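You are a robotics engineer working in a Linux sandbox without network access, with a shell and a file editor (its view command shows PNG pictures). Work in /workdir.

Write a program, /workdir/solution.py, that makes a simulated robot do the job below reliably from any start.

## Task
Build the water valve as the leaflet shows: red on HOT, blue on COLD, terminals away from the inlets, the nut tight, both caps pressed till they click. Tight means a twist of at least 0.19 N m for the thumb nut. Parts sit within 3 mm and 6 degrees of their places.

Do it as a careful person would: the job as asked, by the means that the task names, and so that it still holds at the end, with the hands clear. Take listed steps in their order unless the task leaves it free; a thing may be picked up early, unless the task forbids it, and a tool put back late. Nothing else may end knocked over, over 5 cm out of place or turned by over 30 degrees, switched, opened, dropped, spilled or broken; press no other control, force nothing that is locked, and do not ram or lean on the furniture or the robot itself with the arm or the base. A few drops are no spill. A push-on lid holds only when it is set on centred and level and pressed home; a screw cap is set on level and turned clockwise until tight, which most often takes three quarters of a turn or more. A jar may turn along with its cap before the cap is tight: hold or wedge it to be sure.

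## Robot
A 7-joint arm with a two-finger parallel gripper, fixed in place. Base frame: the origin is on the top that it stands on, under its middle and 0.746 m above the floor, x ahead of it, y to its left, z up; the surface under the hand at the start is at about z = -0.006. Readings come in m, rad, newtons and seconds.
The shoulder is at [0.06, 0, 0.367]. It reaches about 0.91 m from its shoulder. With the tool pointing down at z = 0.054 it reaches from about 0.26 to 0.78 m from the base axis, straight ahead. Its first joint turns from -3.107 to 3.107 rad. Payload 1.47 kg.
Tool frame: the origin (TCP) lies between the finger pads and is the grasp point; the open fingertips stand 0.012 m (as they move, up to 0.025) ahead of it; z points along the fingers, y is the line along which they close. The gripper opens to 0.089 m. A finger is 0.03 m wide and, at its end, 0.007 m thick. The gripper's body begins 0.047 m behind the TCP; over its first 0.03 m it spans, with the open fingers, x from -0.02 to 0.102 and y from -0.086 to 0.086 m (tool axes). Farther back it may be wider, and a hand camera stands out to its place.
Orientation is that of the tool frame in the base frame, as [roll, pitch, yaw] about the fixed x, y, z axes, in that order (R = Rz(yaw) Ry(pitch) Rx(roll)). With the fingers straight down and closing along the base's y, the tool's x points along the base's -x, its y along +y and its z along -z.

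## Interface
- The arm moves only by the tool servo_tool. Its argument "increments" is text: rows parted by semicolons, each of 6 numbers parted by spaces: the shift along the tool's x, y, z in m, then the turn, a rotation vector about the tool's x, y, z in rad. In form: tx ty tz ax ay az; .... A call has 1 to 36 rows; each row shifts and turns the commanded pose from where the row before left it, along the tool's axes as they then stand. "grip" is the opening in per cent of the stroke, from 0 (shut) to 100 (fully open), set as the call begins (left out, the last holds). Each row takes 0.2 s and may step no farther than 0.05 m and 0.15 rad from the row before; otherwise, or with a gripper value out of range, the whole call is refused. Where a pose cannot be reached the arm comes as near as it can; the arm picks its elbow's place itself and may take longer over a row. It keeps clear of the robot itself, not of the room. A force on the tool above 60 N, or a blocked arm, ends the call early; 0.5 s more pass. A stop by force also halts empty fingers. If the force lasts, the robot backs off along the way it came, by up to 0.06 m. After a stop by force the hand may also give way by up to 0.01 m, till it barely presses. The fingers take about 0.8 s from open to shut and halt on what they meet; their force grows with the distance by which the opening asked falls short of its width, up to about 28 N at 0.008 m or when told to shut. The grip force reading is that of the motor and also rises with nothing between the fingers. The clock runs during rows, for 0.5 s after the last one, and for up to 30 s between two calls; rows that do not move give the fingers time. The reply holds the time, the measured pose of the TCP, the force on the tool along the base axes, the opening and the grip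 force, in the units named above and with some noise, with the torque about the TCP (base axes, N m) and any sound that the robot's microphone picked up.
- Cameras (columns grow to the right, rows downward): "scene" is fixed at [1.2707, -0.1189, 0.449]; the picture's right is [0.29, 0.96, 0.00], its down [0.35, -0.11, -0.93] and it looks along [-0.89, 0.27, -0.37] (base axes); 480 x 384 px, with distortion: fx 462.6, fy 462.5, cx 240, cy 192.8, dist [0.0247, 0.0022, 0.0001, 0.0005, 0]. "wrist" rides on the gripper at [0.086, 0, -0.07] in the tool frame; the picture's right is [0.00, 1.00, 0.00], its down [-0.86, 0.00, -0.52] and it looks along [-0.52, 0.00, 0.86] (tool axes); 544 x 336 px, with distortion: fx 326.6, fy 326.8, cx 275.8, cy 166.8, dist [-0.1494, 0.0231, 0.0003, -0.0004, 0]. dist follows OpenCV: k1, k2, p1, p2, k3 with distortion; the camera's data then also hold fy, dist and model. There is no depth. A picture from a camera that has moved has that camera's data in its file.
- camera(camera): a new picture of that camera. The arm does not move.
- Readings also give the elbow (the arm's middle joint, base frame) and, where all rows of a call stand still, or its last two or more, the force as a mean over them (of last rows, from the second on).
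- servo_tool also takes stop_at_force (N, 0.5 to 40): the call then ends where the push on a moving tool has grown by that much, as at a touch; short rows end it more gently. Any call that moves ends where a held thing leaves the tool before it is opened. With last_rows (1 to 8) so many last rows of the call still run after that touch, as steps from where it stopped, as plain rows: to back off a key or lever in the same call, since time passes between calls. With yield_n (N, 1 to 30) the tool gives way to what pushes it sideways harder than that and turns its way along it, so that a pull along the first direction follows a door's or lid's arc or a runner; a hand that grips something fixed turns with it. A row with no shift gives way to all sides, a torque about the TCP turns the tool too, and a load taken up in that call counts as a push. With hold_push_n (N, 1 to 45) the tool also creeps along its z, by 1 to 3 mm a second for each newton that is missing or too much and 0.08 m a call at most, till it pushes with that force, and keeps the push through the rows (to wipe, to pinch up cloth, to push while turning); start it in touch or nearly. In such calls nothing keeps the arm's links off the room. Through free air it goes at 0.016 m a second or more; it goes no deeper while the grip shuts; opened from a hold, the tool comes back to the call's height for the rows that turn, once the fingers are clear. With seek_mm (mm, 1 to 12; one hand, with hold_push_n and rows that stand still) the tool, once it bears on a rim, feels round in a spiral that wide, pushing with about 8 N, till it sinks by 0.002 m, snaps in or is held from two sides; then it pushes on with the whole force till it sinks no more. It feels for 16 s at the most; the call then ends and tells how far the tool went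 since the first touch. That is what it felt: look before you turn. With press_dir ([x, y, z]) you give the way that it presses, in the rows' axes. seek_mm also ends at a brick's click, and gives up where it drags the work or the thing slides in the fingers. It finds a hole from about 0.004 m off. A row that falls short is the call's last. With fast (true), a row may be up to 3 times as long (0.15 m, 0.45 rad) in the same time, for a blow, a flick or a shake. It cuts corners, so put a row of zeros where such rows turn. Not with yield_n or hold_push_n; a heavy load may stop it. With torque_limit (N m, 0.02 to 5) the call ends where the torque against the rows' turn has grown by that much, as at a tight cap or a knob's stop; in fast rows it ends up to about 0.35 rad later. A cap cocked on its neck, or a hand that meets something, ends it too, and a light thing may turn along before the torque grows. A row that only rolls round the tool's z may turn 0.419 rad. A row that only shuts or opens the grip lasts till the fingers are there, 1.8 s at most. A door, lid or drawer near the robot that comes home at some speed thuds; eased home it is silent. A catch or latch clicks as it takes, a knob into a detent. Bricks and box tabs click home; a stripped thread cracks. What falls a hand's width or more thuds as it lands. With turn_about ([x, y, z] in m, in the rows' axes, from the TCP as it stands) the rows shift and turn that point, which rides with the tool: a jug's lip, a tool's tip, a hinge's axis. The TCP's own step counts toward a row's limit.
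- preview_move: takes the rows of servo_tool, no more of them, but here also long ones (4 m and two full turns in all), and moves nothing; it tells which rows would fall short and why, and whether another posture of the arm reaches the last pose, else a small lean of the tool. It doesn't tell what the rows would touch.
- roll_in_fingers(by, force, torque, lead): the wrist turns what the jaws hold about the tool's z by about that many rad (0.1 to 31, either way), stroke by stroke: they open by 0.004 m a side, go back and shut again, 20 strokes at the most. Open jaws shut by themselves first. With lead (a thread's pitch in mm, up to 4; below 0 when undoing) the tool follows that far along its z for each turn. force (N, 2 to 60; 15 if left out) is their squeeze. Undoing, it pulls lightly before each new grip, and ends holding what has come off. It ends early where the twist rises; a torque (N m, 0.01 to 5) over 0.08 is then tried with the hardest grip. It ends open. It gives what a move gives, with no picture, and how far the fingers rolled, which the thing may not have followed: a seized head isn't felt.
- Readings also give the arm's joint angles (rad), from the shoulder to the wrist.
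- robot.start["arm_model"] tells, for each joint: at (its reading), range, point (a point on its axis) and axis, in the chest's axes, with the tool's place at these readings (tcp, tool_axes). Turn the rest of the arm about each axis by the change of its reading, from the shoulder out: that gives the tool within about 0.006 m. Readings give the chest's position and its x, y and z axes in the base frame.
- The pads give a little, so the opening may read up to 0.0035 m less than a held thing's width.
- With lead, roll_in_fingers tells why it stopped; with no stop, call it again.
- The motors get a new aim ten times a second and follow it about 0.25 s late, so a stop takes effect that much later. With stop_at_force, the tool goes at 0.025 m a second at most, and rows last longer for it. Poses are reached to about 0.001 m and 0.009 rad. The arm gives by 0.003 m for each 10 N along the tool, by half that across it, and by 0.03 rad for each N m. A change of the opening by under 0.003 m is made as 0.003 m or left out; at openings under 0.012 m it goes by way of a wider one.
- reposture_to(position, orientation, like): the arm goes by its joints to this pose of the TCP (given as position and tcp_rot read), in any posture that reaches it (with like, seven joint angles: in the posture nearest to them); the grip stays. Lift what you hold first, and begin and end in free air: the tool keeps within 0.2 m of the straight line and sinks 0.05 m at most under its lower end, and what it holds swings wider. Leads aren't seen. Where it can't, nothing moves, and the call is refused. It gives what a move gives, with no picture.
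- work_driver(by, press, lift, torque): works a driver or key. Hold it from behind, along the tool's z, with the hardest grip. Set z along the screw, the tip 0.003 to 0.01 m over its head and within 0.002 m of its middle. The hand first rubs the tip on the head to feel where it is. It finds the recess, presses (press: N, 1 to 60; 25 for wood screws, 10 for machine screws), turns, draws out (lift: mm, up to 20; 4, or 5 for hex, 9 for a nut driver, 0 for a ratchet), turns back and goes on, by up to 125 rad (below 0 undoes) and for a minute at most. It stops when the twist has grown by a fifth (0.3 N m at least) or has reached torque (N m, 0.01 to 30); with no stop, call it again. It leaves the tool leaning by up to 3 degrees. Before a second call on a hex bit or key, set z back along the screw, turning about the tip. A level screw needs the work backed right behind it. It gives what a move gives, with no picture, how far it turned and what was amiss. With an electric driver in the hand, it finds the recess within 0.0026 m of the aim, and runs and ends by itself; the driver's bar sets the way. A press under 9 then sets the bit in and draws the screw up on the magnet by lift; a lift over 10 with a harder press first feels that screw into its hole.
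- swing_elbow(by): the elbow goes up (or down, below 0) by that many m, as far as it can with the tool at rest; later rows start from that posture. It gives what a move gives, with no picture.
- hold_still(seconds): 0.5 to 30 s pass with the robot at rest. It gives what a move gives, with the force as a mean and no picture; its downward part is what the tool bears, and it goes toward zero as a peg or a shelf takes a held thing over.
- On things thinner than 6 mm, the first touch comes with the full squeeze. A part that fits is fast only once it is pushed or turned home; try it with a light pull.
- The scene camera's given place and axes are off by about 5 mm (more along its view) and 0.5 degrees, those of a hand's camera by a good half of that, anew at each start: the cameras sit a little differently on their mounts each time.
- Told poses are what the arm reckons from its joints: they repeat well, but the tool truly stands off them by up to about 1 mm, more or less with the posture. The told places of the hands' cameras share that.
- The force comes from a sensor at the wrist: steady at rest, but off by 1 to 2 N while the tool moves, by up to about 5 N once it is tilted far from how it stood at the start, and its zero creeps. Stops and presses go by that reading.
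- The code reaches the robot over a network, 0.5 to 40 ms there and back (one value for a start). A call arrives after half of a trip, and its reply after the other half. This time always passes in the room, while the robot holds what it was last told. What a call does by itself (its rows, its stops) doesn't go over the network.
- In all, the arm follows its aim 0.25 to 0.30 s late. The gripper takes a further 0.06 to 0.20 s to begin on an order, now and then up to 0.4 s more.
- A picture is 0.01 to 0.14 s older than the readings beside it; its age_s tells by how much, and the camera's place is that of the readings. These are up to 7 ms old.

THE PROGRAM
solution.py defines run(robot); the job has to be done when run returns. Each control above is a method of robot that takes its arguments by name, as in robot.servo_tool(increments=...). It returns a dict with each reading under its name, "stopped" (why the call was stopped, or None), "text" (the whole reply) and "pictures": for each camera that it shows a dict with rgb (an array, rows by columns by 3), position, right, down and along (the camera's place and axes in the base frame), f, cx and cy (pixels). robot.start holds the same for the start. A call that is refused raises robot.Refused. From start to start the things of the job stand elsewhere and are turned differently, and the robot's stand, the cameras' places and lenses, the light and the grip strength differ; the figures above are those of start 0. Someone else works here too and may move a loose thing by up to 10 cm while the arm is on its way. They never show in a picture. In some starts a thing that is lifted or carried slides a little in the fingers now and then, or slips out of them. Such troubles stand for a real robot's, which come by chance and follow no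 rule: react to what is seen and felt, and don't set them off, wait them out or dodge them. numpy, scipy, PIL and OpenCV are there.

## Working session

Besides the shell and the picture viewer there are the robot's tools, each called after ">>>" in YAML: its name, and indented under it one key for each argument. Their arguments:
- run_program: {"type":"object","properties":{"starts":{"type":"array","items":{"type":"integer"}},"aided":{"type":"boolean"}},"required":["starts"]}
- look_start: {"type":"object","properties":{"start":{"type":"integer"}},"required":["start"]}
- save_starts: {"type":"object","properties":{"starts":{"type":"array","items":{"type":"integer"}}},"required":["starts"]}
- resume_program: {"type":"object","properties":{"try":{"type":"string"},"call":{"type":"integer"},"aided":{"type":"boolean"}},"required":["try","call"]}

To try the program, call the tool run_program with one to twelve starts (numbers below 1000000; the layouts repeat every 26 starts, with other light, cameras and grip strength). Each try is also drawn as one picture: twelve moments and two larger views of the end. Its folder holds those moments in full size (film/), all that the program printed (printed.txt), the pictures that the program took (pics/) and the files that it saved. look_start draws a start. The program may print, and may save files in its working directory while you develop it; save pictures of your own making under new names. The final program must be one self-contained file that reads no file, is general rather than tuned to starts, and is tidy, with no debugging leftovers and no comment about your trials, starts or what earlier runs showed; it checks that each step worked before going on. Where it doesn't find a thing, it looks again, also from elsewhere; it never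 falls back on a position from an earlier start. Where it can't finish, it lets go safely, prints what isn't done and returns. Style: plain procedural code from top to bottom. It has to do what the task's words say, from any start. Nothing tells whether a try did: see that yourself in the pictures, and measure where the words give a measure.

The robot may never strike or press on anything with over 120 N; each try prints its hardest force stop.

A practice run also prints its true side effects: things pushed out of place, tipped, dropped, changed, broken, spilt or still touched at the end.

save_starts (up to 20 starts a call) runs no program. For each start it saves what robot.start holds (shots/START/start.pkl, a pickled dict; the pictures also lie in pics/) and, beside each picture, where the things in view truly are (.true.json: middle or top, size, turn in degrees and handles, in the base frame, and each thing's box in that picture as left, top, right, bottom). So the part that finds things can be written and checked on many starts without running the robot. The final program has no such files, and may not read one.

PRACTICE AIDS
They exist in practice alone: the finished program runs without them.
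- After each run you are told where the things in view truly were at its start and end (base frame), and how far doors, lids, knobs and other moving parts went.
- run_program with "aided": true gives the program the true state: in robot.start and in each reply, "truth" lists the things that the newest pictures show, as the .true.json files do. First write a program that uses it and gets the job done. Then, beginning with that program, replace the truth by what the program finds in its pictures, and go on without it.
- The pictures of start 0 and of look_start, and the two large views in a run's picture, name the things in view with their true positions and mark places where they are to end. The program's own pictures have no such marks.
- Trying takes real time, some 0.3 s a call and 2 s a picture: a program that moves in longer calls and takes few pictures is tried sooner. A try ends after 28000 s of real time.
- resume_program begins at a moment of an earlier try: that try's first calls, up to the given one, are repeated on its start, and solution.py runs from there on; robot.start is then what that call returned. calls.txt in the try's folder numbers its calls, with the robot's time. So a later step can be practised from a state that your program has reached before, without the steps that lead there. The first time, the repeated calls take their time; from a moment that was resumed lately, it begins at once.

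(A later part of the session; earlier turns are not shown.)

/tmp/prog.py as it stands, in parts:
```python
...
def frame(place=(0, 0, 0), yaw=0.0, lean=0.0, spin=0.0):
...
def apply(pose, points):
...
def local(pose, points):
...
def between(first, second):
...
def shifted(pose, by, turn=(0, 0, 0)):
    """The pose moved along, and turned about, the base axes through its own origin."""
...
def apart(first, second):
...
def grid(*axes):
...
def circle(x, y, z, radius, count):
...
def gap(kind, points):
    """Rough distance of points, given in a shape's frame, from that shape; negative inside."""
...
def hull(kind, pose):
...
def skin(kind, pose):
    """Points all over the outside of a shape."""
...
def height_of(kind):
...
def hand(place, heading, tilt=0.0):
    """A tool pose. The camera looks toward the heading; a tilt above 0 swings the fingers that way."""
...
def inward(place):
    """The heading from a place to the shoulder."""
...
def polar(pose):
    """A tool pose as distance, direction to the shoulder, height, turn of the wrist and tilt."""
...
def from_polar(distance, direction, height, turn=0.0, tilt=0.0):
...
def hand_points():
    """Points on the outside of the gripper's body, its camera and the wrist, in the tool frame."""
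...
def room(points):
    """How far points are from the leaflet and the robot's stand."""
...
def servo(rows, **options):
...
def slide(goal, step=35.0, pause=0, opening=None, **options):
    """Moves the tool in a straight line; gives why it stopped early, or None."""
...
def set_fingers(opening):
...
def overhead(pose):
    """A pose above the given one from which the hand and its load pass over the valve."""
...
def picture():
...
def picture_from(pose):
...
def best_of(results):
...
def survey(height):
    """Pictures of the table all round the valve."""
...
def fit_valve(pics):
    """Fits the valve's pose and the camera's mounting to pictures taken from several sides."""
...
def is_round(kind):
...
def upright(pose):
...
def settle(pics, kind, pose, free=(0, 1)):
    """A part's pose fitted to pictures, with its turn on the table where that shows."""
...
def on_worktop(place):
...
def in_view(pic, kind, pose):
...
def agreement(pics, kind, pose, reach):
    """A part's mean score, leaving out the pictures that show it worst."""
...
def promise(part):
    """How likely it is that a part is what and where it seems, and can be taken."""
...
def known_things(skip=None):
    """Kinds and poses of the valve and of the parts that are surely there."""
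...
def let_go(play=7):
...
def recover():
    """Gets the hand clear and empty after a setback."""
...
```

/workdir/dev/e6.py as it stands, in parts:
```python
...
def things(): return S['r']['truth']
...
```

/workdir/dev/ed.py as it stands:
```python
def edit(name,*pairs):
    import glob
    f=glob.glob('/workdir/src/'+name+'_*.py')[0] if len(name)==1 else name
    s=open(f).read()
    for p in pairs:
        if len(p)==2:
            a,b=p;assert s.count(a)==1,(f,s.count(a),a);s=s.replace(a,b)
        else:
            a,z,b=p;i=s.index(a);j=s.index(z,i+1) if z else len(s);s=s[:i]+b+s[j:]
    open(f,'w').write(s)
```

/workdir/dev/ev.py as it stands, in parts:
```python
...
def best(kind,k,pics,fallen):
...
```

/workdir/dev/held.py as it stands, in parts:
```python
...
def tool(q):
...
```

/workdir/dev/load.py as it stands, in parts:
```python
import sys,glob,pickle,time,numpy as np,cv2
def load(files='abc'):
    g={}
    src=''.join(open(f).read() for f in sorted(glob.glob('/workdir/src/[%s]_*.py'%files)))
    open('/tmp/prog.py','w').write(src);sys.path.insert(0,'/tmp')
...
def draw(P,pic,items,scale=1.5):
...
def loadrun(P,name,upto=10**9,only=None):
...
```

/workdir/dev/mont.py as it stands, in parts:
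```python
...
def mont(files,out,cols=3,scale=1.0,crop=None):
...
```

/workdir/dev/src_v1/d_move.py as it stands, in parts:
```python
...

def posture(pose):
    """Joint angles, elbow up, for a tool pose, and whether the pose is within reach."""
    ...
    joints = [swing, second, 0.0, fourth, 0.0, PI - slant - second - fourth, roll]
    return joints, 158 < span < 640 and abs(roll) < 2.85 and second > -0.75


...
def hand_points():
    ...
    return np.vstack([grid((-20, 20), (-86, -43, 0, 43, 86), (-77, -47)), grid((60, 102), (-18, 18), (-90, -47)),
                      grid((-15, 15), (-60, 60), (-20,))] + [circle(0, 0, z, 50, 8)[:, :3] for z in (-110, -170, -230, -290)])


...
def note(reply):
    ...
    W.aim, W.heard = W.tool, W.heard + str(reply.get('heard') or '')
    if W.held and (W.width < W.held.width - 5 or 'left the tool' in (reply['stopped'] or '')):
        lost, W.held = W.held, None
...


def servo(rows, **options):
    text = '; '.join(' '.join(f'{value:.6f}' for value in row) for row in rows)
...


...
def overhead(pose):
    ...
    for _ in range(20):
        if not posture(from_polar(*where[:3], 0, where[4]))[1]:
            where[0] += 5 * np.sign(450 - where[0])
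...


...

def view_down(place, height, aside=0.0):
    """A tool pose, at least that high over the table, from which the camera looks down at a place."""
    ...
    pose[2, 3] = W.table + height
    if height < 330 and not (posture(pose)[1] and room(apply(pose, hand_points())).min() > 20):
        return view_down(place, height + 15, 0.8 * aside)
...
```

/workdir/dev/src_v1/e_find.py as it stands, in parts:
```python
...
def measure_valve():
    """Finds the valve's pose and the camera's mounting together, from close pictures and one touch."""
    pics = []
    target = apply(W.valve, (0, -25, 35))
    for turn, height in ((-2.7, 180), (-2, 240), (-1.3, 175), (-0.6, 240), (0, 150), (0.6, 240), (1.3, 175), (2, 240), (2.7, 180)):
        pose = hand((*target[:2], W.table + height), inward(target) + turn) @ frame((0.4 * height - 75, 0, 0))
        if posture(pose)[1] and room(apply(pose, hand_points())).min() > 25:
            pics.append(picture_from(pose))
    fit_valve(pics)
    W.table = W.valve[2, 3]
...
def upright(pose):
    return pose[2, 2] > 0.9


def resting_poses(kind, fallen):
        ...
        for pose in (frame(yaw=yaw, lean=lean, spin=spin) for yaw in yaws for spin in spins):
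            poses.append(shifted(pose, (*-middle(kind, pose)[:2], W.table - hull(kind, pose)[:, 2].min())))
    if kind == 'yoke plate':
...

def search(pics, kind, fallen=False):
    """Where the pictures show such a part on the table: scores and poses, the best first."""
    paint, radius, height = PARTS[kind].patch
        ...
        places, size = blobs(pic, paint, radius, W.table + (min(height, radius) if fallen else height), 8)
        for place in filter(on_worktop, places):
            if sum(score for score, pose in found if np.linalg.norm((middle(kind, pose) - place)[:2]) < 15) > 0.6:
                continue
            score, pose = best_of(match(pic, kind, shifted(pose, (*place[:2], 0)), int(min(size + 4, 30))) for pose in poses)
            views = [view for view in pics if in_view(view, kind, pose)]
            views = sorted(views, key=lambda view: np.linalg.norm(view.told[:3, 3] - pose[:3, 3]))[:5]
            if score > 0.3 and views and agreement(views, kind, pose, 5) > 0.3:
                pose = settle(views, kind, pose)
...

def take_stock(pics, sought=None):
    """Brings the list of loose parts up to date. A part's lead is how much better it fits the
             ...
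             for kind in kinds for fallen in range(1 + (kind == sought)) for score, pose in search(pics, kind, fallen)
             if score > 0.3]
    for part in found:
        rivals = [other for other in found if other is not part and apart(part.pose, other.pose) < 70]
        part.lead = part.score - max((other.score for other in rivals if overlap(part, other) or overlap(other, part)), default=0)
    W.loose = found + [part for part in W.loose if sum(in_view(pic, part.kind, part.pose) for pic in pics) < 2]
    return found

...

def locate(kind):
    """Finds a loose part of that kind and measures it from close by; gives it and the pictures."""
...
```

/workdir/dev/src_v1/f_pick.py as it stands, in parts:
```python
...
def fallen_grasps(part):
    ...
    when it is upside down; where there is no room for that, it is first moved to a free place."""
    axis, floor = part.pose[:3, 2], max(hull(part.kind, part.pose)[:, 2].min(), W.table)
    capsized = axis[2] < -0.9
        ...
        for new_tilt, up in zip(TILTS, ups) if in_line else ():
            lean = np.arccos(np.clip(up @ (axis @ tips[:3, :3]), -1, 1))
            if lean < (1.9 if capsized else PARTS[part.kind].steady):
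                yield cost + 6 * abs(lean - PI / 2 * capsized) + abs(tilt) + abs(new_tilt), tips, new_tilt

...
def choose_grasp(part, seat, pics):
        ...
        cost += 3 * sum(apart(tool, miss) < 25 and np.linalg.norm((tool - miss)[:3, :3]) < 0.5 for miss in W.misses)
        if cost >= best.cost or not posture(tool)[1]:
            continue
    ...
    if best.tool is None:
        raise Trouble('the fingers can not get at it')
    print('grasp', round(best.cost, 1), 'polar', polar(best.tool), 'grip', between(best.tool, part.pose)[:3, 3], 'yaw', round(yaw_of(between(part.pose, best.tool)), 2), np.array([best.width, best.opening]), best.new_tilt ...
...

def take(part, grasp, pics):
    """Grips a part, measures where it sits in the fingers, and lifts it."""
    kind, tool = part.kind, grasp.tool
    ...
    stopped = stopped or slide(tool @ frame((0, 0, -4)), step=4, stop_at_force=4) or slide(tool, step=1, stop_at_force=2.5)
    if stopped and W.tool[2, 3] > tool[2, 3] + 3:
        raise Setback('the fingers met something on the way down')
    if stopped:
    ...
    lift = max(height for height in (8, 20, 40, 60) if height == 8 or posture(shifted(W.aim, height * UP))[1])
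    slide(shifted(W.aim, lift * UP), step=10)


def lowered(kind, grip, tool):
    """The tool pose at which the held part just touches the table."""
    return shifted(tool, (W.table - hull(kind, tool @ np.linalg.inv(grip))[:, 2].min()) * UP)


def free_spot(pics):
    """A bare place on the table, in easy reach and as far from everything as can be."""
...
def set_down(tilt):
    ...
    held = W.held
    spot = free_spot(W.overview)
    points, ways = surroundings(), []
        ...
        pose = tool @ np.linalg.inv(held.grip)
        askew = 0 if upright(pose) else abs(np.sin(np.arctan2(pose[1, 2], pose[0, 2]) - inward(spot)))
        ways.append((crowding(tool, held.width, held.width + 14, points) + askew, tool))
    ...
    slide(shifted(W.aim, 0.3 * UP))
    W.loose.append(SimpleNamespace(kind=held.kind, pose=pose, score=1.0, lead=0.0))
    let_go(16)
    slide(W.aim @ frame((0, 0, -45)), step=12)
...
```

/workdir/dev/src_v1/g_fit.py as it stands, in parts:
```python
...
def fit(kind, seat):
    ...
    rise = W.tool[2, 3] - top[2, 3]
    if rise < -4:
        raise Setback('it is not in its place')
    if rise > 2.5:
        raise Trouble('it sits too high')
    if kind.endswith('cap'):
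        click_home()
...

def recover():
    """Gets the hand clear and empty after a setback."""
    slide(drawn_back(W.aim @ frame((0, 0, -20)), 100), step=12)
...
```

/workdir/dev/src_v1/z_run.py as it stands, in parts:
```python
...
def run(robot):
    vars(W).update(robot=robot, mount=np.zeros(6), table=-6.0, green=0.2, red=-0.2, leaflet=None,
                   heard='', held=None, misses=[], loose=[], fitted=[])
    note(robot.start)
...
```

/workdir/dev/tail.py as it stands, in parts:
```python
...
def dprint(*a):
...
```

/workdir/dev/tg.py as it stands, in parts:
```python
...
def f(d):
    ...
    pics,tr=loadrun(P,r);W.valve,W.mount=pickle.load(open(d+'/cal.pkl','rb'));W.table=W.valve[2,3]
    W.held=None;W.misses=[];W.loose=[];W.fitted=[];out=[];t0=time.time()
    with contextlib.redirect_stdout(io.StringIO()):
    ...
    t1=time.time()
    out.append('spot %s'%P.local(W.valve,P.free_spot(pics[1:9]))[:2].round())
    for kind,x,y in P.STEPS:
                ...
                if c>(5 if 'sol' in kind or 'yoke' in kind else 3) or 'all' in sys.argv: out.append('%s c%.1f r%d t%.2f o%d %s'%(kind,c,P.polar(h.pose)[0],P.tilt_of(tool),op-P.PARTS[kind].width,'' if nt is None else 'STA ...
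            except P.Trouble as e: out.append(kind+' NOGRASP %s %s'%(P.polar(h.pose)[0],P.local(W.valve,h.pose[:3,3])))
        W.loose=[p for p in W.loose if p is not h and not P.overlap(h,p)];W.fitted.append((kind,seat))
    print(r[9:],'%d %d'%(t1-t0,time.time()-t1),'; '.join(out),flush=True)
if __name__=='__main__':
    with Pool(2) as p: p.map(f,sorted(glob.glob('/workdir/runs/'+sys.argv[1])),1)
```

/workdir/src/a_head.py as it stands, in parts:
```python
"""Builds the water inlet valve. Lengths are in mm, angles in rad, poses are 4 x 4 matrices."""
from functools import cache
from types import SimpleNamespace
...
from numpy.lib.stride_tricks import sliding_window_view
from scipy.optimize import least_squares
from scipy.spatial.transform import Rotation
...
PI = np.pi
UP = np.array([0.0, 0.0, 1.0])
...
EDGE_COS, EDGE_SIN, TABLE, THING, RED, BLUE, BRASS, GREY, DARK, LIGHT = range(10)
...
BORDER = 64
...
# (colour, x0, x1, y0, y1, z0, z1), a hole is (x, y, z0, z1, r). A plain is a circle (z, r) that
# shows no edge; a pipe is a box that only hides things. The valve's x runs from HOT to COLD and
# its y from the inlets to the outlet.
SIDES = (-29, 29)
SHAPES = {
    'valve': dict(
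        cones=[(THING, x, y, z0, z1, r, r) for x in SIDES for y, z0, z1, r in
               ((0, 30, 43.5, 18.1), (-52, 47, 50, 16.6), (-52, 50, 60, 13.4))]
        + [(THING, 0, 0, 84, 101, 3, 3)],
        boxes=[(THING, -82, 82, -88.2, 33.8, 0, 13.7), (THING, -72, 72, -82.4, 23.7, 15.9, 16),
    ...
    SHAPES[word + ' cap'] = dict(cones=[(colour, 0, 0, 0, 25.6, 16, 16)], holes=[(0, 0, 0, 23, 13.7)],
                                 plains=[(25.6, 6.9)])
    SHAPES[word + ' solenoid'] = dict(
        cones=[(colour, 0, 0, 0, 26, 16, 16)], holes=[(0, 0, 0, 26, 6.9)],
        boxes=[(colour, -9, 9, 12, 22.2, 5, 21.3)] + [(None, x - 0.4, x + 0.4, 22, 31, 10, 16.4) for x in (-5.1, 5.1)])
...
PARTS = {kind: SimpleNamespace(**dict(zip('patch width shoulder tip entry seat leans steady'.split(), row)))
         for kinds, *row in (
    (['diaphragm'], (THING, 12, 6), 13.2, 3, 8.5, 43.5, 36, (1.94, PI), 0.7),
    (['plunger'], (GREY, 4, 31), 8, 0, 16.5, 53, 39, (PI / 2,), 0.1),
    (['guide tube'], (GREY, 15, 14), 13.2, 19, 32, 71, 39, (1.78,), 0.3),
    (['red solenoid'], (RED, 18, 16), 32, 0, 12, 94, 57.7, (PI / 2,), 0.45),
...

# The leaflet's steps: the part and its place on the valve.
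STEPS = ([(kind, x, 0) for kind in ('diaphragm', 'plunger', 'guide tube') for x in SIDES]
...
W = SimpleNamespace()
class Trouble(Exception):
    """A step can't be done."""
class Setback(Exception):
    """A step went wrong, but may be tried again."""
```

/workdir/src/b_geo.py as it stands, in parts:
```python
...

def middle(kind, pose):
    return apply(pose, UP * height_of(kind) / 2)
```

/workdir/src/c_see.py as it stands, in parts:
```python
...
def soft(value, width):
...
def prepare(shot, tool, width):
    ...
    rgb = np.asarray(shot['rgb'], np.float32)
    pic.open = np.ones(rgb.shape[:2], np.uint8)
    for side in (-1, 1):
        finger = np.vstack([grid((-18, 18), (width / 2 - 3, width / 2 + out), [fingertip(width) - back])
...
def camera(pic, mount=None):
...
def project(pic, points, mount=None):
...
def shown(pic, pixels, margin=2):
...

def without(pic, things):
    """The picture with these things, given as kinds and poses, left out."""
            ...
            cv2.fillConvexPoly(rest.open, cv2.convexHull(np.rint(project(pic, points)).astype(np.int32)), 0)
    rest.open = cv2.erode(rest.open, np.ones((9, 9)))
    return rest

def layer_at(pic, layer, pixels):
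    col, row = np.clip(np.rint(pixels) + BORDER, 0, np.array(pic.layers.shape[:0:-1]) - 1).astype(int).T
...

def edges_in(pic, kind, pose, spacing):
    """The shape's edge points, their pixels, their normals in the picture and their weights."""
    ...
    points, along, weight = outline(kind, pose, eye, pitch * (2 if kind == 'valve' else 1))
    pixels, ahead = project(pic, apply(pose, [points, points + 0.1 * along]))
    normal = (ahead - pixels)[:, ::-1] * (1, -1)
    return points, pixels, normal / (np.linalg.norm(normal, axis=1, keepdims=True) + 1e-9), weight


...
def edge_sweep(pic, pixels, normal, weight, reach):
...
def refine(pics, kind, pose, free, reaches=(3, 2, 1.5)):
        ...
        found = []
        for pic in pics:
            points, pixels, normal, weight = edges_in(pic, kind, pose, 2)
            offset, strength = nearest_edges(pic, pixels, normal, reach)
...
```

```bash
cd /workdir/dev; python3 - <<'E'
from ed import edit
edit('a',
("                                 plains=[(25.6, 6.9)])","                                 plains=[(25.6, 6.9)], mark=13.5)"),
("holes=[(0, 0, 0, 26, 6.9)],","holes=[(0, 0, 0, 26, 6.9)], mark=8.7,"),
("a pipe is a box that only hides things. The valve's x runs from HOT to COLD and\n# its y from the inlets to the outlet.",
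 "a pipe is a box that only hides things; the mark is the radius of a circle that only\n# the foot shows. The valve's x runs from HOT to COLD and its y from the inlets to the outlet."),
("# The leaflet's steps","REVERSIBLE = ('plunger', 'yoke plate')\n\n# The leaflet's steps"),
)
edit('b',
("def middle(kind, pose):\n    return apply(pose, UP * height_of(kind) / 2)\n",
'''def middle(kind, pose):
    return apply(pose, UP * height_of(kind) / 2)


def flipped(kind, pose):
    return pose @ frame(UP * height_of(kind), lean=PI)
'''))
edit('c',
("    pic.open = np.ones(rgb.shape[:2], np.uint8)\n","    pic.tool, pic.open = tool, np.ones(rgb.shape[:2], np.uint8)\n"),
("def layer_at(",'''def changes(pic, earlier):
    """The picture with all that an earlier one from the same place also shows counted as table."""
    now, then = (cv2.GaussianBlur(np.log(np.float32(view.tones + view.tones.mean(2, keepdims=True) + 400)), (0, 0), 0.8)
                 for view in (pic, earlier))
    now -= np.median(now - then, axis=(0, 1))
    now, then = (np.dstack([logs.mean(2), 2.5 * np.diff(logs)]) for logs in (now, then))
    near = np.ones((3, 3))
    new = soft(np.maximum(now - cv2.dilate(then, near), cv2.erode(then, near) - now).max(2) - 0.12, 0.12)
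    new = np.pad(cv2.morphologyEx(new, cv2.MORPH_CLOSE, near), BORDER)
    new *= np.pad(0.3 + 0.7 * without(pic, W.fitted, 1).open, BORDER)
    layers = pic.layers * new
    layers[:TABLE] = pic.layers[:TABLE] * np.minimum(0.3 + 2 * cv2.dilate(new, near), 1)
    layers[TABLE] = np.maximum(pic.layers[TABLE], 100 - 100 * new)
    return SimpleNamespace(**dict(vars(pic), layers=layers.astype(np.int8)))


def layer_at('''),
("def without(pic, things):","def without(pic, things, margin=4):"),
("np.ones((9, 9))","np.ones((2 * margin + 1, 2 * margin + 1))"),
)
edit('d',
("[circle(0, 0, z, 50, 8)[:, :3] for z in (-110, -170, -230, -290)])","[circle(0, 0, z, 55, 14)[:, :3] for z in range(-290, -100, 30)])"),
("    if W.held and (W.width <","def servo(",'''    if W.held and (W.width < 2.5 or 'left the tool' in (reply['stopped'] or '')):
        lost, W.held = W.held, None
        lose(lost.kind)
        raise Setback('it slipped out of the fingers')
    if W.held and W.width < W.held.width - 5:
        W.held.width = W.width
        raise Setback('it moved in the fingers')
    return reply


def expect(kind, pose):
    """Notes a place at which to look first for a part of that kind."""
    W.loose.append(SimpleNamespace(kind=kind, pose=pose, score=1.0, lead=0.0))


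def lose(kind):
    """Notes that a part went astray under the hand."""
    W.astray.add(kind)
    expect(kind, frame((*W.tool[:2, 3], W.table)))
    expect(kind, W.valve)


'''),
("        if not posture(from_polar(*where[:3], 0, where[4]))[1]:","        if not posture(from_polar(*where), PI)[1]:"),
("def posture(pose):","def posture(pose, most_roll=2.85):"),
("abs(roll) < 2.85 and second > -0.75","abs(roll) <= most_roll and second > -0.75"),
("def view_down(",'''def can_reach(pose):
    return posture(pose)[1] and room(apply(pose, hand_points())).min() > 20


def view_down('''),
("not (posture(pose)[1] and room(apply(pose, hand_points())).min() > 20):","not can_reach(pose):"),
)
edit('e',
("        if posture(pose)[1] and room(apply(pose, hand_points())).min() > 25:","        if can_reach(pose):"),
("    return pose[2, 2] > 0.9\n","    return pose[2, 2] > 0.99999\n"),
("W.table - hull(kind, pose)[:, 2].min())","W.table - skin(kind, pose)[:, 2].min())"),
("int(min(size + 4, 30))","int(min(max(size, 20 * fallen) + 4, 30))"),
("def take_stock(",'''def has_room(kind, pose):
    """Whether a part in that pose stays out of the table, the valve and the fitted parts."""
    points = skin(kind, pose)
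    gaps = [gap(other, local(place, points)).min() for other, place in [('valve', W.valve)] + W.fitted]
    return min(points[:, 2].min() - W.table, *gaps) > -3.5


def take_stock('''),
("             if score > 0.3]\n","             if score > 0.3 and has_room(kind, pose)]\n"),
("def locate(kind):",None,'''def pictures_round(kind, pose):
    """Slanting pictures of a part from the sides that the hand can reach."""
    place = middle(kind, pose)
    height = 90 if gap('valve', local(W.valve, place)) > 90 else 130
    headings = np.arctan2(pose[1, 2], pose[0, 2]) + np.arange(6) * PI / 3
    tools = [hand((*place[:2], W.table + height), heading) @ frame((0.9 * height - 25, 0, 0)) for heading in headings]
    return [picture_from(tool) for tool in sorted(filter(can_reach, tools), key=lambda tool: polar(tool)[3])]


def any_attitude(pics, kind, place):
    """The score and the pose of a part that lies near a place at any angle, as when it leans on something."""
    views = [pic for pic in pics if shown(pic, project(pic, place), 15)]
    offsets, reach = grid(*[np.arange(-14, 15)] * 3), 26
    shifts = [(pic, np.rint(project(pic, place + offsets) - project(pic, place)).clip(-reach, reach).astype(int).T + reach)
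              for pic in views[::1 + len(views) // 6]]

    def placed(pose):
        pose = shifted(pose, place - apply(pose, min(PARTS[kind].patch[2], height_of(kind) / 2) * UP))
        total = np.mean([scores(pic, kind, pose, reach)[row, col] for pic, (col, row) in shifts], axis=0)
        return total.max(), shifted(pose, offsets[total.argmax()])

    def polished(pose):
        for reaches in ((4, 3), (2, 1.5)):
            clear = sorted(views, key=lambda pic: match(pic, kind, pose, 2)[0])[len(views) // 3:]
            pose = refine(clear, kind, pose, range(6), reaches)
        return agreement(views, kind, pose, 1) * has_room(kind, pose), pose

    if len(views) < 2:
        return 0, None
    random = np.random.default_rng(0)
    turns = Rotation.from_quat(random.normal(size=(120 if is_round(kind) else 400, 4))).as_rotvec()
    found = [placed(shifted(frame(), 0, turn)) for turn in turns]
    for count, spread in ((8, 0.2), (4, 0.1)):
        found = sorted(found, key=lambda result: -result[0])[:count]
        found = [best_of([best] + [placed(shifted(best[1], 0, turn)) for turn in random.normal(0, spread, (10, 3))]) for best in found]
    return best_of(polished(pose) for _, pose in found)


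def foot_down(pics, kind, pose):
    """The pose, or the pose end over end where the pictures show the foot's mark at the top."""
    evidence = pose[2, 2] if kind in REVERSIBLE else 0
    for pic in pics if 'mark' in SHAPES[kind] else ():
        eye = local(pose, camera(pic)[:3, 3])
        facing = (eye[2] - height_of(kind) / 2) / np.linalg.norm(eye)
        ring = circle(0, 0, height_of(kind) * (facing > 0), SHAPES[kind]['mark'], 60)
        pixels, normal = traced(pic, refine([pic], kind, pose, (0, 1), (2, 1.5)), ring[:, :3], ring[:, 3:])
        if abs(facing) > 0.45 and shown(pic, pixels).all():
            evidence -= facing ** 3 * (edge_sweep(pic, pixels, normal, np.full(60, 1 / 60), 0).max() - 0.42)
    print('  ends', round(float(evidence), 2))  #D
    return flipped(kind, pose) if evidence < 0 else pose


def look_on_table(hunch):
    """Looks for a part near a place; gives its score, its pose and the pictures. A part that isn't
    plainly standing is also looked at from all round."""
    kind = hunch.kind
    pics = [picture_from(view_down(middle(kind, hunch.pose), 135, aside)) for aside in (-45, 45)]
    seen = [part for part in take_stock(pics, kind) if part.kind == kind and apart(part.pose, hunch.pose) < 45]
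    W.loose = [other for other in W.loose if not any(other is same for same in seen)]
    part = max(seen, key=promise, default=None)
    print('locate', kind, hunch.pose[:2, 3].round(), round(float(promise(hunch)), 2), part and np.array([*part.pose[:2, 3].round(), part.pose[2, 2], part.score, part.lead]))  #D
    if part is None or (part.lead < -0.05 and part.score - part.lead > 0.55):
        return 0, None, pics
    pose = settle(pics, kind, part.pose, (0, 1, 2))
    if kind not in W.astray and upright(pose) and part.score > 0.55 and part.lead > 0.05 and abs(pose - part.pose)[2, 3] < 3:
        return part.score, pose, pics

    pics += pictures_round(kind, part.pose)
    place = middle(kind, part.pose)
    score, pose = best_of(found for fallen in (False, True) for found in search(pics, kind, fallen, place))
    print('  round', len(pics), round(float(score), 2), pose is not None and pose[:3, 2:].T.ravel())  #D
    if score < 0.7:
        other_score, other_pose = any_attitude(pics, kind, place)
        print('  any', round(float(other_score), 2), other_pose is not None and other_pose[:3, 2:].T.ravel())  #D
        if other_score > score + 0.05:
            return other_score - 0.05, foot_down(pics, kind, other_pose), pics
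    return score, score and foot_down(pics, kind, settle(pics, kind, pose, (0, 1, 2))), pics


def look_on_valve(kind):
    """The same for a part that fell on the valve: it is sought where the pictures of the valve have changed."""
    pics = [changes(picture_from(earlier.tool), earlier) for earlier in W.bare_valve]
    score, pose = best_of(any_attitude(pics, kind, place) for place in new_patches(pics, kind))
    print('on valve', kind, round(float(score), 2), pose is not None and between(W.valve, pose)[:3, 2:].T.ravel())  #D
    return score, score and foot_down(pics, kind, pose), pics


def new_patches(pics, kind):
    """Places on the valve where most of the pictures show the part's colour."""
    paint, radius, _ = PARTS[kind].patch
    cells = apply(W.valve, grid(np.arange(-99, 100, 3), np.arange(-105, 52, 3), np.arange(9, 112, 3)))
    votes = np.sort([layer_at(pic, paint, project(pic, cells)) for pic in pics], axis=0)[len(pics) // 4:].mean(0)
    votes = uniform_filter(votes.reshape(67, 53, 35) ** 3, 3 if radius < 10 else 5).ravel()
    places = []
    while votes.max() > 0.12 and len(places) < 3:
        places.append(cells[votes.argmax()])
        print('  patch', local(W.valve, places[-1]).round(), votes.max().round(2))  #D
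        votes[np.linalg.norm(cells - places[-1], axis=1) < 25] = 0
    return places


def locate(kind):
    """Finds a loose part of that kind and measures it from close by; gives it and the pictures."""
    empty = []
    for height, least in ((None, 0.45), (230, 0.4), (300, 0.3), (180, 0.2)):
        if height:
            take_stock(survey(height), kind)
        if height == 300:
            expect(kind, W.valve)
        for _ in range(6):
            hunches = [part for part in W.loose if part.kind == kind and promise(part) > least
                       and (part.score > 0.62 or all(apart(part.pose, pose) > 30 for pose in empty))]
            if not hunches:
                break
            hunch = max(hunches, key=promise)
            W.loose = [part for part in W.loose if part is not hunch]
            if hunch.pose is not W.valve and not on_worktop(hunch.pose[:3, 3]):
                continue
            score, pose, pics = look_on_valve(kind) if hunch.pose is W.valve else look_on_table(hunch)
            if score > 0.45:
                W.loose = [part for part in W.loose if part.pose is not W.valve]
                W.loose.append(SimpleNamespace(kind=kind, pose=pose, score=max(score, 0.7), lead=1.0))
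                return W.loose[-1], pics
            empty.append(hunch.pose)
    raise Trouble('it was not found')
'''),
("def search(pics, kind, fallen=False):\n    \"\"\"Where the pictures show such a part on the table: scores and poses, the best first.\"\"\"",
 "def search(pics, kind, fallen=False, near=None):\n    \"\"\"Where the pictures show such a part on the table, or near a place: scores and poses, the best first.\"\"\""),
("        for place in filter(on_worktop, places):\n            if sum(score for score, pose in found if np.linalg.norm((middle(kind, pose) - place)[:2]) < 15) > 0.6:",
 "        for place in filter(on_worktop, places) if near is None else [near]:\n            if near is None and sum(score for score, pose in found if np.linalg.norm((middle(kind, pose) - place)[:2]) < 15) > 0.6:"),
("pose[:3, 3]))[:5]\n","pose[:3, 3]))[:5 if near is None else 8]\n"),
)
edit('c',
("def edges_in(",'''def traced(pic, pose, points, along):
    """The pixels of points on a shape's edges, and the normals of these edges in the picture."""
    pixels, ahead = project(pic, apply(pose, [points, points + 0.1 * along]))
    normal = (ahead - pixels)[:, ::-1] * (1, -1)
    return pixels, normal / (np.linalg.norm(normal, axis=1, keepdims=True) + 1e-9)


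def edges_in('''),
('''    pixels, ahead = project(pic, apply(pose, [points, points + 0.1 * along]))
    normal = (ahead - pixels)[:, ::-1] * (1, -1)
    return points, pixels, normal / (np.linalg.norm(normal, axis=1, keepdims=True) + 1e-9), weight
''',"    return points, *traced(pic, pose, points, along), weight\n"))
edit('a',("from scipy.optimize","from scipy.ndimage import uniform_filter\nfrom scipy.optimize"))
E
```

```text
(no output)
```

```bash
cd /workdir/dev; python3 - <<'E'
from ed import edit
edit('c',
("    pic.tool, pic.open = tool, np.ones(rgb.shape[:2], np.uint8)\n","    pic.open = np.ones(rgb.shape[:2], np.uint8)\n"),
("    now -= np.median(now - then, axis=(0, 1))\n",
'''    corners = apply(W.valve, grid((-70, 70), (-80, 25), (25,)))
    warp = cv2.getPerspectiveTransform(*(np.float32(project(view, corners)) for view in (earlier, pic)))
    then = cv2.warpPerspective(then, warp, pic.open.shape[::-1], borderMode=cv2.BORDER_REPLICATE)
    now -= np.median(now - then, axis=(0, 1))
'''))
edit('e',
("    pics = []\n    target","    W.bare_valve = []\n    target"),
("            pics.append(picture_from(pose))\n    fit_valve(pics)","            W.bare_valve.append((pose, picture_from(pose)))\n    pics = [pic for _, pic in W.bare_valve]\n    fit_valve(pics)"),
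("changes(picture_from(earlier.tool), earlier) for earlier in","changes(picture_from(tool), earlier) for tool, earlier in"),
("    W.loose = found + [part for part in W.loose if sum(in_view(pic, part.kind, part.pose) for pic in pics) < 2]",
 "    W.loose = found + [part for part in W.loose\n                       if part.pose is W.valve or sum(in_view(pic, part.kind, part.pose) for pic in pics) < 2]"),
)
edit('f',
("max(hull(part.kind, part.pose)[:, 2].min(), W.table)","max(skin(part.kind, part.pose)[:, 2].min(), W.table)"),
("            lean = np.arccos(np.clip(up @ (axis @ tips[:3, :3]), -1, 1))\n",
 "            lean = np.arccos(np.clip(up @ (axis @ tips[:3, :3]), -1, 1))\n            lean = min(lean, PI - lean) if part.kind in REVERSIBLE else lean\n"),
("        if cost >= best.cost or not posture(tool)[1]:","        if cost >= best.cost or not posture(tool)[1] or not can_reach(overhead(tool)):"),
("        raise Trouble('the fingers can not get at it')","        W.misses.append(part.pose)\n        raise Setback('the fingers can not get at it')"),
("    if stopped and W.tool[2, 3] > tool[2, 3] + 3:\n        raise Setback('the fingers met something on the way down')",
 "    if W.tool[2, 3] > tool[2, 3] + 3:\n        raise Setback('the fingers did not get down to it')"),
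("    slide(shifted(W.aim, lift * UP), step=10)\n","    if slide(shifted(W.aim, lift * UP), step=5, stop_at_force=8):\n        let_go()\n        lose(kind)\n        raise Setback('it is caught')\n"),
("(W.table - hull(kind, tool @","(W.table - skin(kind, tool @"),
("askew = 0 if upright(pose) else","askew = 0 if abs(pose[2, 2]) > 0.8 else"),
("    W.loose.append(SimpleNamespace(kind=held.kind, pose=pose, score=1.0, lead=0.0))\n","    expect(held.kind, pose)\n"),
("        take(part, grasp, pics)\n","        if grasp.new_tilt is not None:\n            W.overview = W.overview[-20:] + [picture_from(view_down(free_spot(), 300))]\n        take(part, grasp, pics)\n"),
("def free_spot(pics):","def free_spot():"),("    for pic in pics:\n        pixels = project(pic, cells)","    for pic in W.overview:\n        pixels = project(pic, cells)"),
("free_spot(W.overview)","free_spot()"),
)
edit('g',
('''    if rise < -4:
        raise Setback('it is not in its place')
    if rise > 2.5:
        raise Trouble('it sits too high')
''','''    if not -4 < rise < 2.5:
        lose(kind)
        raise Setback('it does not sit in its place')
'''))
edit('z',("fitted=[])","fitted=[], astray=set())"),
("    recover()\n    slide(overhead(W.aim))","    for _ in range(3):\n        with suppress(Setback):\n            recover()\n            slide(overhead(W.aim))\n            return"))
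edit('a',("from functools","from contextlib import suppress\nfrom functools"))
E
cat > drop.py <<'E'
_rng = np.random.default_rng()
_first = int(_rng.choice(FIRST))
_plan = SimpleNamespace(where=None)
def _drop():
    _plan.where, where = None, _plan.where
    held, pose = W.held, W.aim
    turn = _rng.normal(0, 0.16, 3) * (where != 'above')
    off = _rng.normal(0, {'over': 18, 'above': 3}.get(where, 0), 3) * (1, 1, 0)
    slide(shifted(pose, off, turn))
    W.held = None; set_fingers(held.width + 14); slide(shifted(pose, 30 * UP)); W.held = held
    dprint('DROP', held.kind, where); _plan.n = getattr(_plan, 'n', 0) + 1
    set_fingers(0)
_take, _travel, _do, _lower = take, travel, do_step, lower_in
def take(*a):
    _take(*a)
    if _plan.where == 'lift': _drop()
def travel(goal):
    if W.held and _plan.where == 'raise': slide(overhead(W.aim)); _drop()
    _travel(goal)
    if W.held and _plan.where == 'over': _drop()
def lower_in(home):
    if _plan.where == 'above': _drop()
    _lower(home)
def do_step(kind, seat):
    _plan.where = _rng.choice(['lift', 'raise', 'over', 'above'], p=PROB) if 0 <= len(W.fitted) - _first < SPAN else None
    _do(kind, seat); dprint('DONE', kind)
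_print = print
def print(*a, **k):
    if k or 'trying again' not in str(a): _print(*a, **k)
E
echo "FIRST=[0,1,2,3,4,5,6,7,8,9,10,11,12]; SPAN=4; PROB=[.15,.2,.55,.1]" > cfg.py
sed -i 's/W.held=None;W.misses/W.overview=pics[1:9];W.astray=set();W.held=None;W.misses/; s/P.free_spot(pics\[1:9\])/P.free_spot()/' tg.py; time python3 tg.py '01[1-3]_*' new 2>&1 | sed -E 's/spot \[[^]]*\];? ?//' | cut -c1-230
```

```text
19 18 5 red solenoid c8.2 r757 t-0.30 o12 STAGE
18 19 5 plunger c8.5 r133 t0.45 o12 STAGE; guide tube c8.6 r105 t0.45 o12 STAGE
24 14 4 blue solenoid c8.7 r799 t-0.45 o12 STAGE
25 19 5 red solenoid c7.5 r720 t-0.15 o12 STAGE; inlet screen c8.2 r132 t0.30 o12 STAGE
104 21 5 inlet screen c3.1 r246 t0.00 o12 ; blue cap c7.5 r742 t-0.15 o12 STAGE
105 19 6 blue solenoid c23.2 r679 t0.00 o24 ; inlet screen c7.9 r190 t0.15 o13 STAGE; blue cap c7.5 r734 t-0.15 o13 STAGE
107 16 5 plunger c7.9 r758 t-0.30 o12 STAGE; blue solenoid c8.0 r210 t0.00 o12 STAGE; thumb nut c9.0 r136 t0.30 o13 STAGE
106 21 6 inlet screen c3.2 r469 t0.00 o13 ; red cap c8.4 r785 t-0.45 o12 STAGE
108 18 5 plunger c7.9 r138 t0.30 o12 STAGE; blue solenoid c11.9 r786 t-0.80 o12 STAGE; red cap c8.8 r812 t-0.60 o13 STAGE
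109 18 5 plunger c7.6 r732 t-0.15 o13 STAGE
110 17 6 guide tube c55.8 r198 t-0.45 o12 STAGE
111 17 5 thumb nut c7.5 r736 t-0.15 o12 STAGE; red cap c7.5 r736 t-0.15 o12 STAGE
113 17 6 diaphragm c8.0 r162 t0.30 o12 STAGE; red solenoid c7.1 r709 t0.00 o12 STAGE; blue solenoid c23.8 r581 t0.00 o19 
114 19 5 red solenoid c9.1 r753 t-0.30 o13 STAGE; blue solenoid c7.5 r734 t-0.15 o12 STAGE
115 18 5 guide tube c7.5 r191 t0.15 o13 STAGE; red solenoid c8.5 r744 t-0.30 o12 STAGE; red cap c7.5 r743 t-0.15 o12 STAGE
116 17 5 red solenoid c9.2 r530 t0.00 o6 STAGE; yoke plate WRONG guide tube 311 p0.48; red cap c8.9 r808 t-0.60 o12 STAGE; blue cap c8.4 r805 t-0.45 o12 STAGE
117 16 5 red solenoid c16.5 r758 t-0.80 o12 STAGE
118 17 5 thumb nut c8.4 r781 t-0.45 o12 STAGE; red cap c9.0 r812 t-0.60 o13 STAGE
119 17 5 red cap c8.4 r803 t-0.45 o12 STAGE
121 15 5 blue solenoid c8.5 r141 t0.30 o13 STAGE; yoke plate WRONG valve diaphragm 269 p0.50; inlet screen c8.9 r822 t-0.60 o12 STAGE
120 18 5 guide tube c7.5 r188 t0.15 o12 STAGE
125 21 5 red cap c8.4 r804 t-0.45 o12 STAGE; blue cap c8.4 r807 t-0.45 o13 STAGE
124 23 6 inlet screen c10.7 r143 t0.30 o13 STAGE
127 15 5 
126 17 5 red cap c8.4 r794 t-0.45 o12 STAGE; blue cap c7.5 r741 t-0.15 o12 STAGE
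multiprocessing.pool.RemoteTraceback: 
"""
Traceback (most recent call last):
  File "/workdir/dev/tg.py", line 25, in f
    with contextlib.redirect_stdout(b): g=P.choose_grasp(h,seat,v);tool,op,nt=g.tool,g.opening,g.new_tilt
                                          ~~~~~~~~~~~~~~^^^^^^^^^^
  File "/tmp/prog.py", line 1139, in choose_grasp
    raise Setback('the fingers can not get at it')
prog.Setback: the fingers can not get at it
"""

The above exception was the direct cause of the following exception:

Traceback (most recent call last):
  File "/workdir/dev/tg.py", line 32, in <module>
    with Pool(2) as p: p.map(f,sorted(glob.glob('/workdir/runs/'+sys.argv[1])),1)
                       ~~~~~^^^^^^^^^^^^^^^^^^^^^^^^^^^^^^^^^^^^^^^^^^^^^^^^^^^^^
prog.Setback: the fingers can not get at it
real	5m20.346s
user	10m29.504s
sys	0m0.975s
```

```bash
cd /workdir/dev; sed -i 's/except P.Trouble as e/except (P.Trouble,P.Setback) as e/' tg.py; ls ../runs | grep -E "^01[1-3]" | tr '\n' ' '; echo; python3 tg.py '01[1-3]_start112' | cut -c1-300; cat > t.py <<'E'
from load import *
from mont import mont
P=load('abcdefg');W=P.W;ims=[]
for s,kind in ((110,'guide tube'),(105,'blue solenoid'),(113,'blue solenoid'),(116,'yoke plate'),(121,'yoke plate'),(117,'red solenoid')):
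    d=glob.glob('/workdir/runs/01[1-3]_start%d'%s)[0];pics,tr=loadrun(P,d.split('/')[-1]);W.valve,W.mount=pickle.load(open(d+'/cal.pkl','rb'));W.table=W.valve[2,3]
    W.leaflet,W.loose=pickle.load(open(d+'/stock.pkl','rb'));W.misses=[]
    t=min((t for t in tr if t['name']==kind),key=lambda t:t['centre'][0]);c=np.array(t['centre'])*1000
    print(s,t['centre'],'leaf',P.local(W.leaflet,c).round(),[(p.pose[:3,3].round(),round(float(p.score),2),round(float(p.lead),2)) for p in W.loose if p.kind==kind and p.score>.42][:5])
    p=min(pics,key=lambda p:np.linalg.norm(P.project(p,c)-(272,130)));im=p.rgb[...,::-1].copy();cv2.circle(im,tuple(P.project(p,c).astype(int).tolist()),40,(255,0,255));ims.append(im)
mont(ims,'/tmp/m.png',3,.75)
E
python3 t.py
```

```text
011_start18 011_start19 011_start24 011_start25 012_start104 012_start105 012_start106 012_start107 012_start108 012_start109 012_start110 012_start111 012_start112 012_start113 012_start114 013_start115 013_start116 013_start117 013_start118 013_start119 013_start120 013_start121 013_start124 013_start125 013_start126 013_start127 
112 0 6 spot [ -19. -311.]; plunger NOGRASP 785.9738432279742 [-337.47   44.17    0.  ]; yoke plate WRONG plunger holder 3 p0.49; thumb nut NOGRASP 155.79860219017058 [345.46  -7.84   0.  ]
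110 [0.255, -0.043, 0.024] leaf [ -95. -241.   27.] [(array([254., -42.,  -4.]), 0.79, 0.35), (array([ 402., -253.,   -3.]), 0.73, 0.32)]
105 [0.738, 0.066, 0.006] leaf [ 172. -310.   13.] [(array([737.,  60.,  -7.]), 0.61, -0.02), (array([794.,  29.,  -7.]), 0.51, -0.24)]
113 [0.556, -0.302, 0.013] leaf [ 335. -298.   13.] [(array([ 629., -193.,   -0.]), 0.54, -0.3), (array([ 561., -297.,   -0.]), 0.48, -0.01)]
116 [0.561, 0.298, 0.011] leaf [  78. -221.   13.] [(array([684., -53.,  10.]), 0.48, 0.13), (array([623., -57.,  10.]), 0.45, 0.45), (array([759., -48.,  10.]), 0.43, 0.04)]
121 [0.275, -0.202, 0.012] leaf [ 164. -106.   14.] [(array([907., 196.,  10.]), 0.5, 0.14), (array([575., 233.,  10.]), 0.45, 0.45), (array([ 275., -204.,   10.]), 0.44, -0.01), (array([ 655., -225.,   10.]), 0.43, -0.01)]
117 [0.75, -0.299, 0.008] leaf [ 322. -118.   13.] [(array([ 409., -252.,   -5.]), 0.67, -0.21), (array([ 757., -299.,   -5.]), 0.66, 0.08)]
```

View /tmp/m.png

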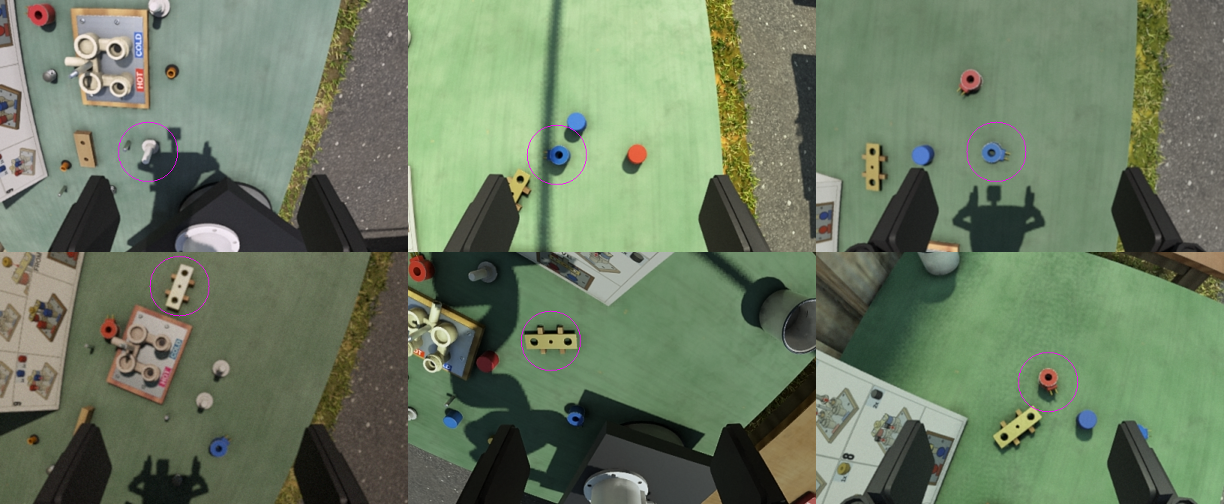

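```bash
cd /workdir/dev; sed -i "s#glob.glob('/workdir/src/\[%s\]_\*.py'%files)#glob.glob(os.environ.get('SRC','/workdir/src')+'/[%s]_*.py'%files)#; s/^import sys,glob/import os,sys,glob/" load.py; SRC=/workdir/dev/src_v1 python3 - <<'E' 2>&1 | cut -c1-250
import re
s=open('tg.py').read().replace('P.free_spot()','P.free_spot(pics[1:9])').replace("stock.pkl","stock0.pkl").replace("if __name__=='__main__':","if 0:")
exec(s)
for n in (110,112,116,121,105): f(glob.glob('/workdir/runs/01[1-3]_start%d'%n)[0])
E
```

```text
110 16 5 spot [ 156. -248.]; guide tube c55.8 r198 t-0.45 o12 STAGE
112 17 4 spot [ -19. -311.]; plunger WRONG guide tube 87 p0.41; yoke plate WRONG plunger holder 3 p0.49; thumb nut NOGRASP 155.79860219017058 [345.46  -7.84   0.  ]
116 16 4 spot [ 154. -260.]; red solenoid c9.2 r530 t0.00 o6 STAGE; yoke plate WRONG guide tube 311 p0.48; red cap c8.9 r808 t-0.60 o12 STAGE; blue cap c8.4 r805 t-0.45 o12 STAGE
121 14 4 spot [-242. -163.]; blue solenoid c8.5 r141 t0.30 o13 STAGE; yoke plate WRONG valve diaphragm 269 p0.50; inlet screen c8.9 r822 t-0.60 o12 STAGE
105 17 4 spot [  71. -260.]; blue solenoid c23.2 r679 t0.00 o24 ; inlet screen c7.9 r190 t0.15 o13 STAGE; blue cap c7.5 r734 t-0.15 o13 STAGE
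```

```bash
cd /workdir/dev; cat > t.py <<'E'
from load import *
from mont import mont
P=load('abcdefg');W=P.W;ims=[]
for s,kind in ((110,'guide tube'),(112,'thumb nut'),(112,'yoke plate'),(116,'yoke plate'),(121,'yoke plate')):
    d=glob.glob('/workdir/runs/01[1-3]_start%d'%s)[0];pics,tr=loadrun(P,d.split('/')[-1]);W.valve,W.mount=pickle.load(open(d+'/cal.pkl','rb'));W.table=W.valve[2,3]
    W.leaflet,W.loose=pickle.load(open(d+'/stock.pkl','rb'));W.misses=[];W.fitted=[]
    t=min((t for t in tr if t['name']==kind),key=lambda t:t['centre'][0]);c=np.array(t['centre'])*1000
    print(s,t['centre'],t['foot_top_z'],W.table,W.mount,'room',P.room(c),'leaf',P.local(W.leaflet,c))
    if kind!='yoke plate':
        h=min((p for p in W.loose if p.kind==kind),key=lambda p:np.linalg.norm(p.pose[:2,3]-c[:2]))
        print('  near',[(k,p[:3,3].round()) for k,p in P.known_things(h) if P.apart(p,h.pose)<70],h.pose[:3,3],h.score)
        for tilt in (0,.15,.3,.45,.6):
            T=P.hand(c+(0,0,25),P.inward(c),tilt);print('  ',tilt,np.array(P.posture(T)[0]),P.posture(T)[1],P.room(P.apply(T,P.hand_points())).min().round())
        pose=h.pose
    else:
        pose=P.frame((*c[:2],W.table+12),np.radians(t['yaw']));v=[p for p in pics if P.in_view(p,kind,pose)]
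        print('  true',np.array([P.match(p,kind,pose,5)[0] for p in v]),[min([int(np.linalg.norm((b-c)[:2])) for b in P.blobs(p,P.BRASS,24,W.table+12,8)[0]],default=-1) for p in v])
    p=min(pics,key=lambda p:np.linalg.norm(P.project(p,c)-(272,130)))
    ims.append(draw(P,p,[(q.kind,q.pose,'%.2f'%q.score) for q in W.loose if q.kind==kind and q.score>.42],1))
ims.append(cv2.cvtColor((p.layers[P.BRASS,64:-64,64:-64]*2.5).astype(np.uint8),cv2.COLOR_GRAY2BGR))
mont(ims,'/tmp/m.png',3,.85)
E
python3 t.py
```

```text
110 [0.255, -0.043, 0.024] [-0.004, 0.051] -3.4999999999999796 [-0.59 -2.09  1.4  -2.57  1.36  2.61] room 117.0 leaf [ -94.93 -241.18   27.5 ]
  near [('plunger', array([291., -18.,  -4.]))] [253.93 -42.29  -3.5 ] 0.79362285
   0 [-0.22  0.18  0.    3.13  0.   -0.16 -0.  ] False 63.0
   0.15 [-0.22  0.15  0.    3.03  0.    0.12 -0.  ] True 80.0
   0.3 [-0.22  0.18  0.    2.91  0.    0.35 -0.  ] True 93.0
   0.45 [-0.22  0.26  0.    2.78  0.    0.55 -0.  ] True 99.0
   0.6 [-0.22  0.35  0.    2.64  0.    0.74 -0.  ] True 103.0
112 [0.208, -0.032, 0.002] [-0.007, 0.01] -5.899999999999994 [ -0.73  -2.64   2.42  -6.19  14.02 -13.95] room 70.0 leaf [403.28 -95.07   7.9 ]
  near [] [212.15 -33.52  -5.9 ] 0.8086501
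   0 [-0.21  0.42  0.    3.21  0.   -0.49 -0.  ] False 32.0
   0.15 [-0.21  0.29  0.    3.13  0.   -0.13 -0.  ] False 39.0
   0.3 [-0.21  0.27  0.    3.03  0.    0.14 -0.  ] True 47.0
   0.45 [-0.21  0.31  0.    2.91  0.    0.37 -0.  ] True 53.0
   0.6 [-0.21  0.39  0.    2.78  0.    0.57 -0.  ] True 56.0
112 [0.337, 0.087, 0.007] [0.005, 0.008] -5.899999999999994 [ -0.73  -2.64   2.42  -6.19  14.02 -13.95] room 127.77113630728164 leaf [ 230.85 -127.77   12.9 ]
  true [0.48 0.45 0.69 0.76 0.39 0.4  0.45] [17, 13, 17, 20, 8, 11, 19]
116 [0.561, 0.298, 0.011] [0.01, 0.013] -1.9999999999999685 [ 1.6   0.39  4.4   0.49  3.52 -2.32] room 220.6049783902943 leaf [  78.33 -220.6    13.  ]
  true [0.85 0.18 0.17 0.84 0.67 0.17 0.18 0.25 0.2  0.17 0.19] [20, 26, 21, 19, 17, 18, 23, 24, 13, 17, 7]
121 [0.275, -0.202, 0.012] [0.01, 0.013] -1.7000000000000304 [-3.48 -0.64  3.87 -2.93  7.71 -5.1 ] room 106.39009627427116 leaf [ 164.17 -106.39   13.7 ]
  true [0.21 0.84 0.28 0.17 0.38] [18, 22, 17, 8, 12]
```

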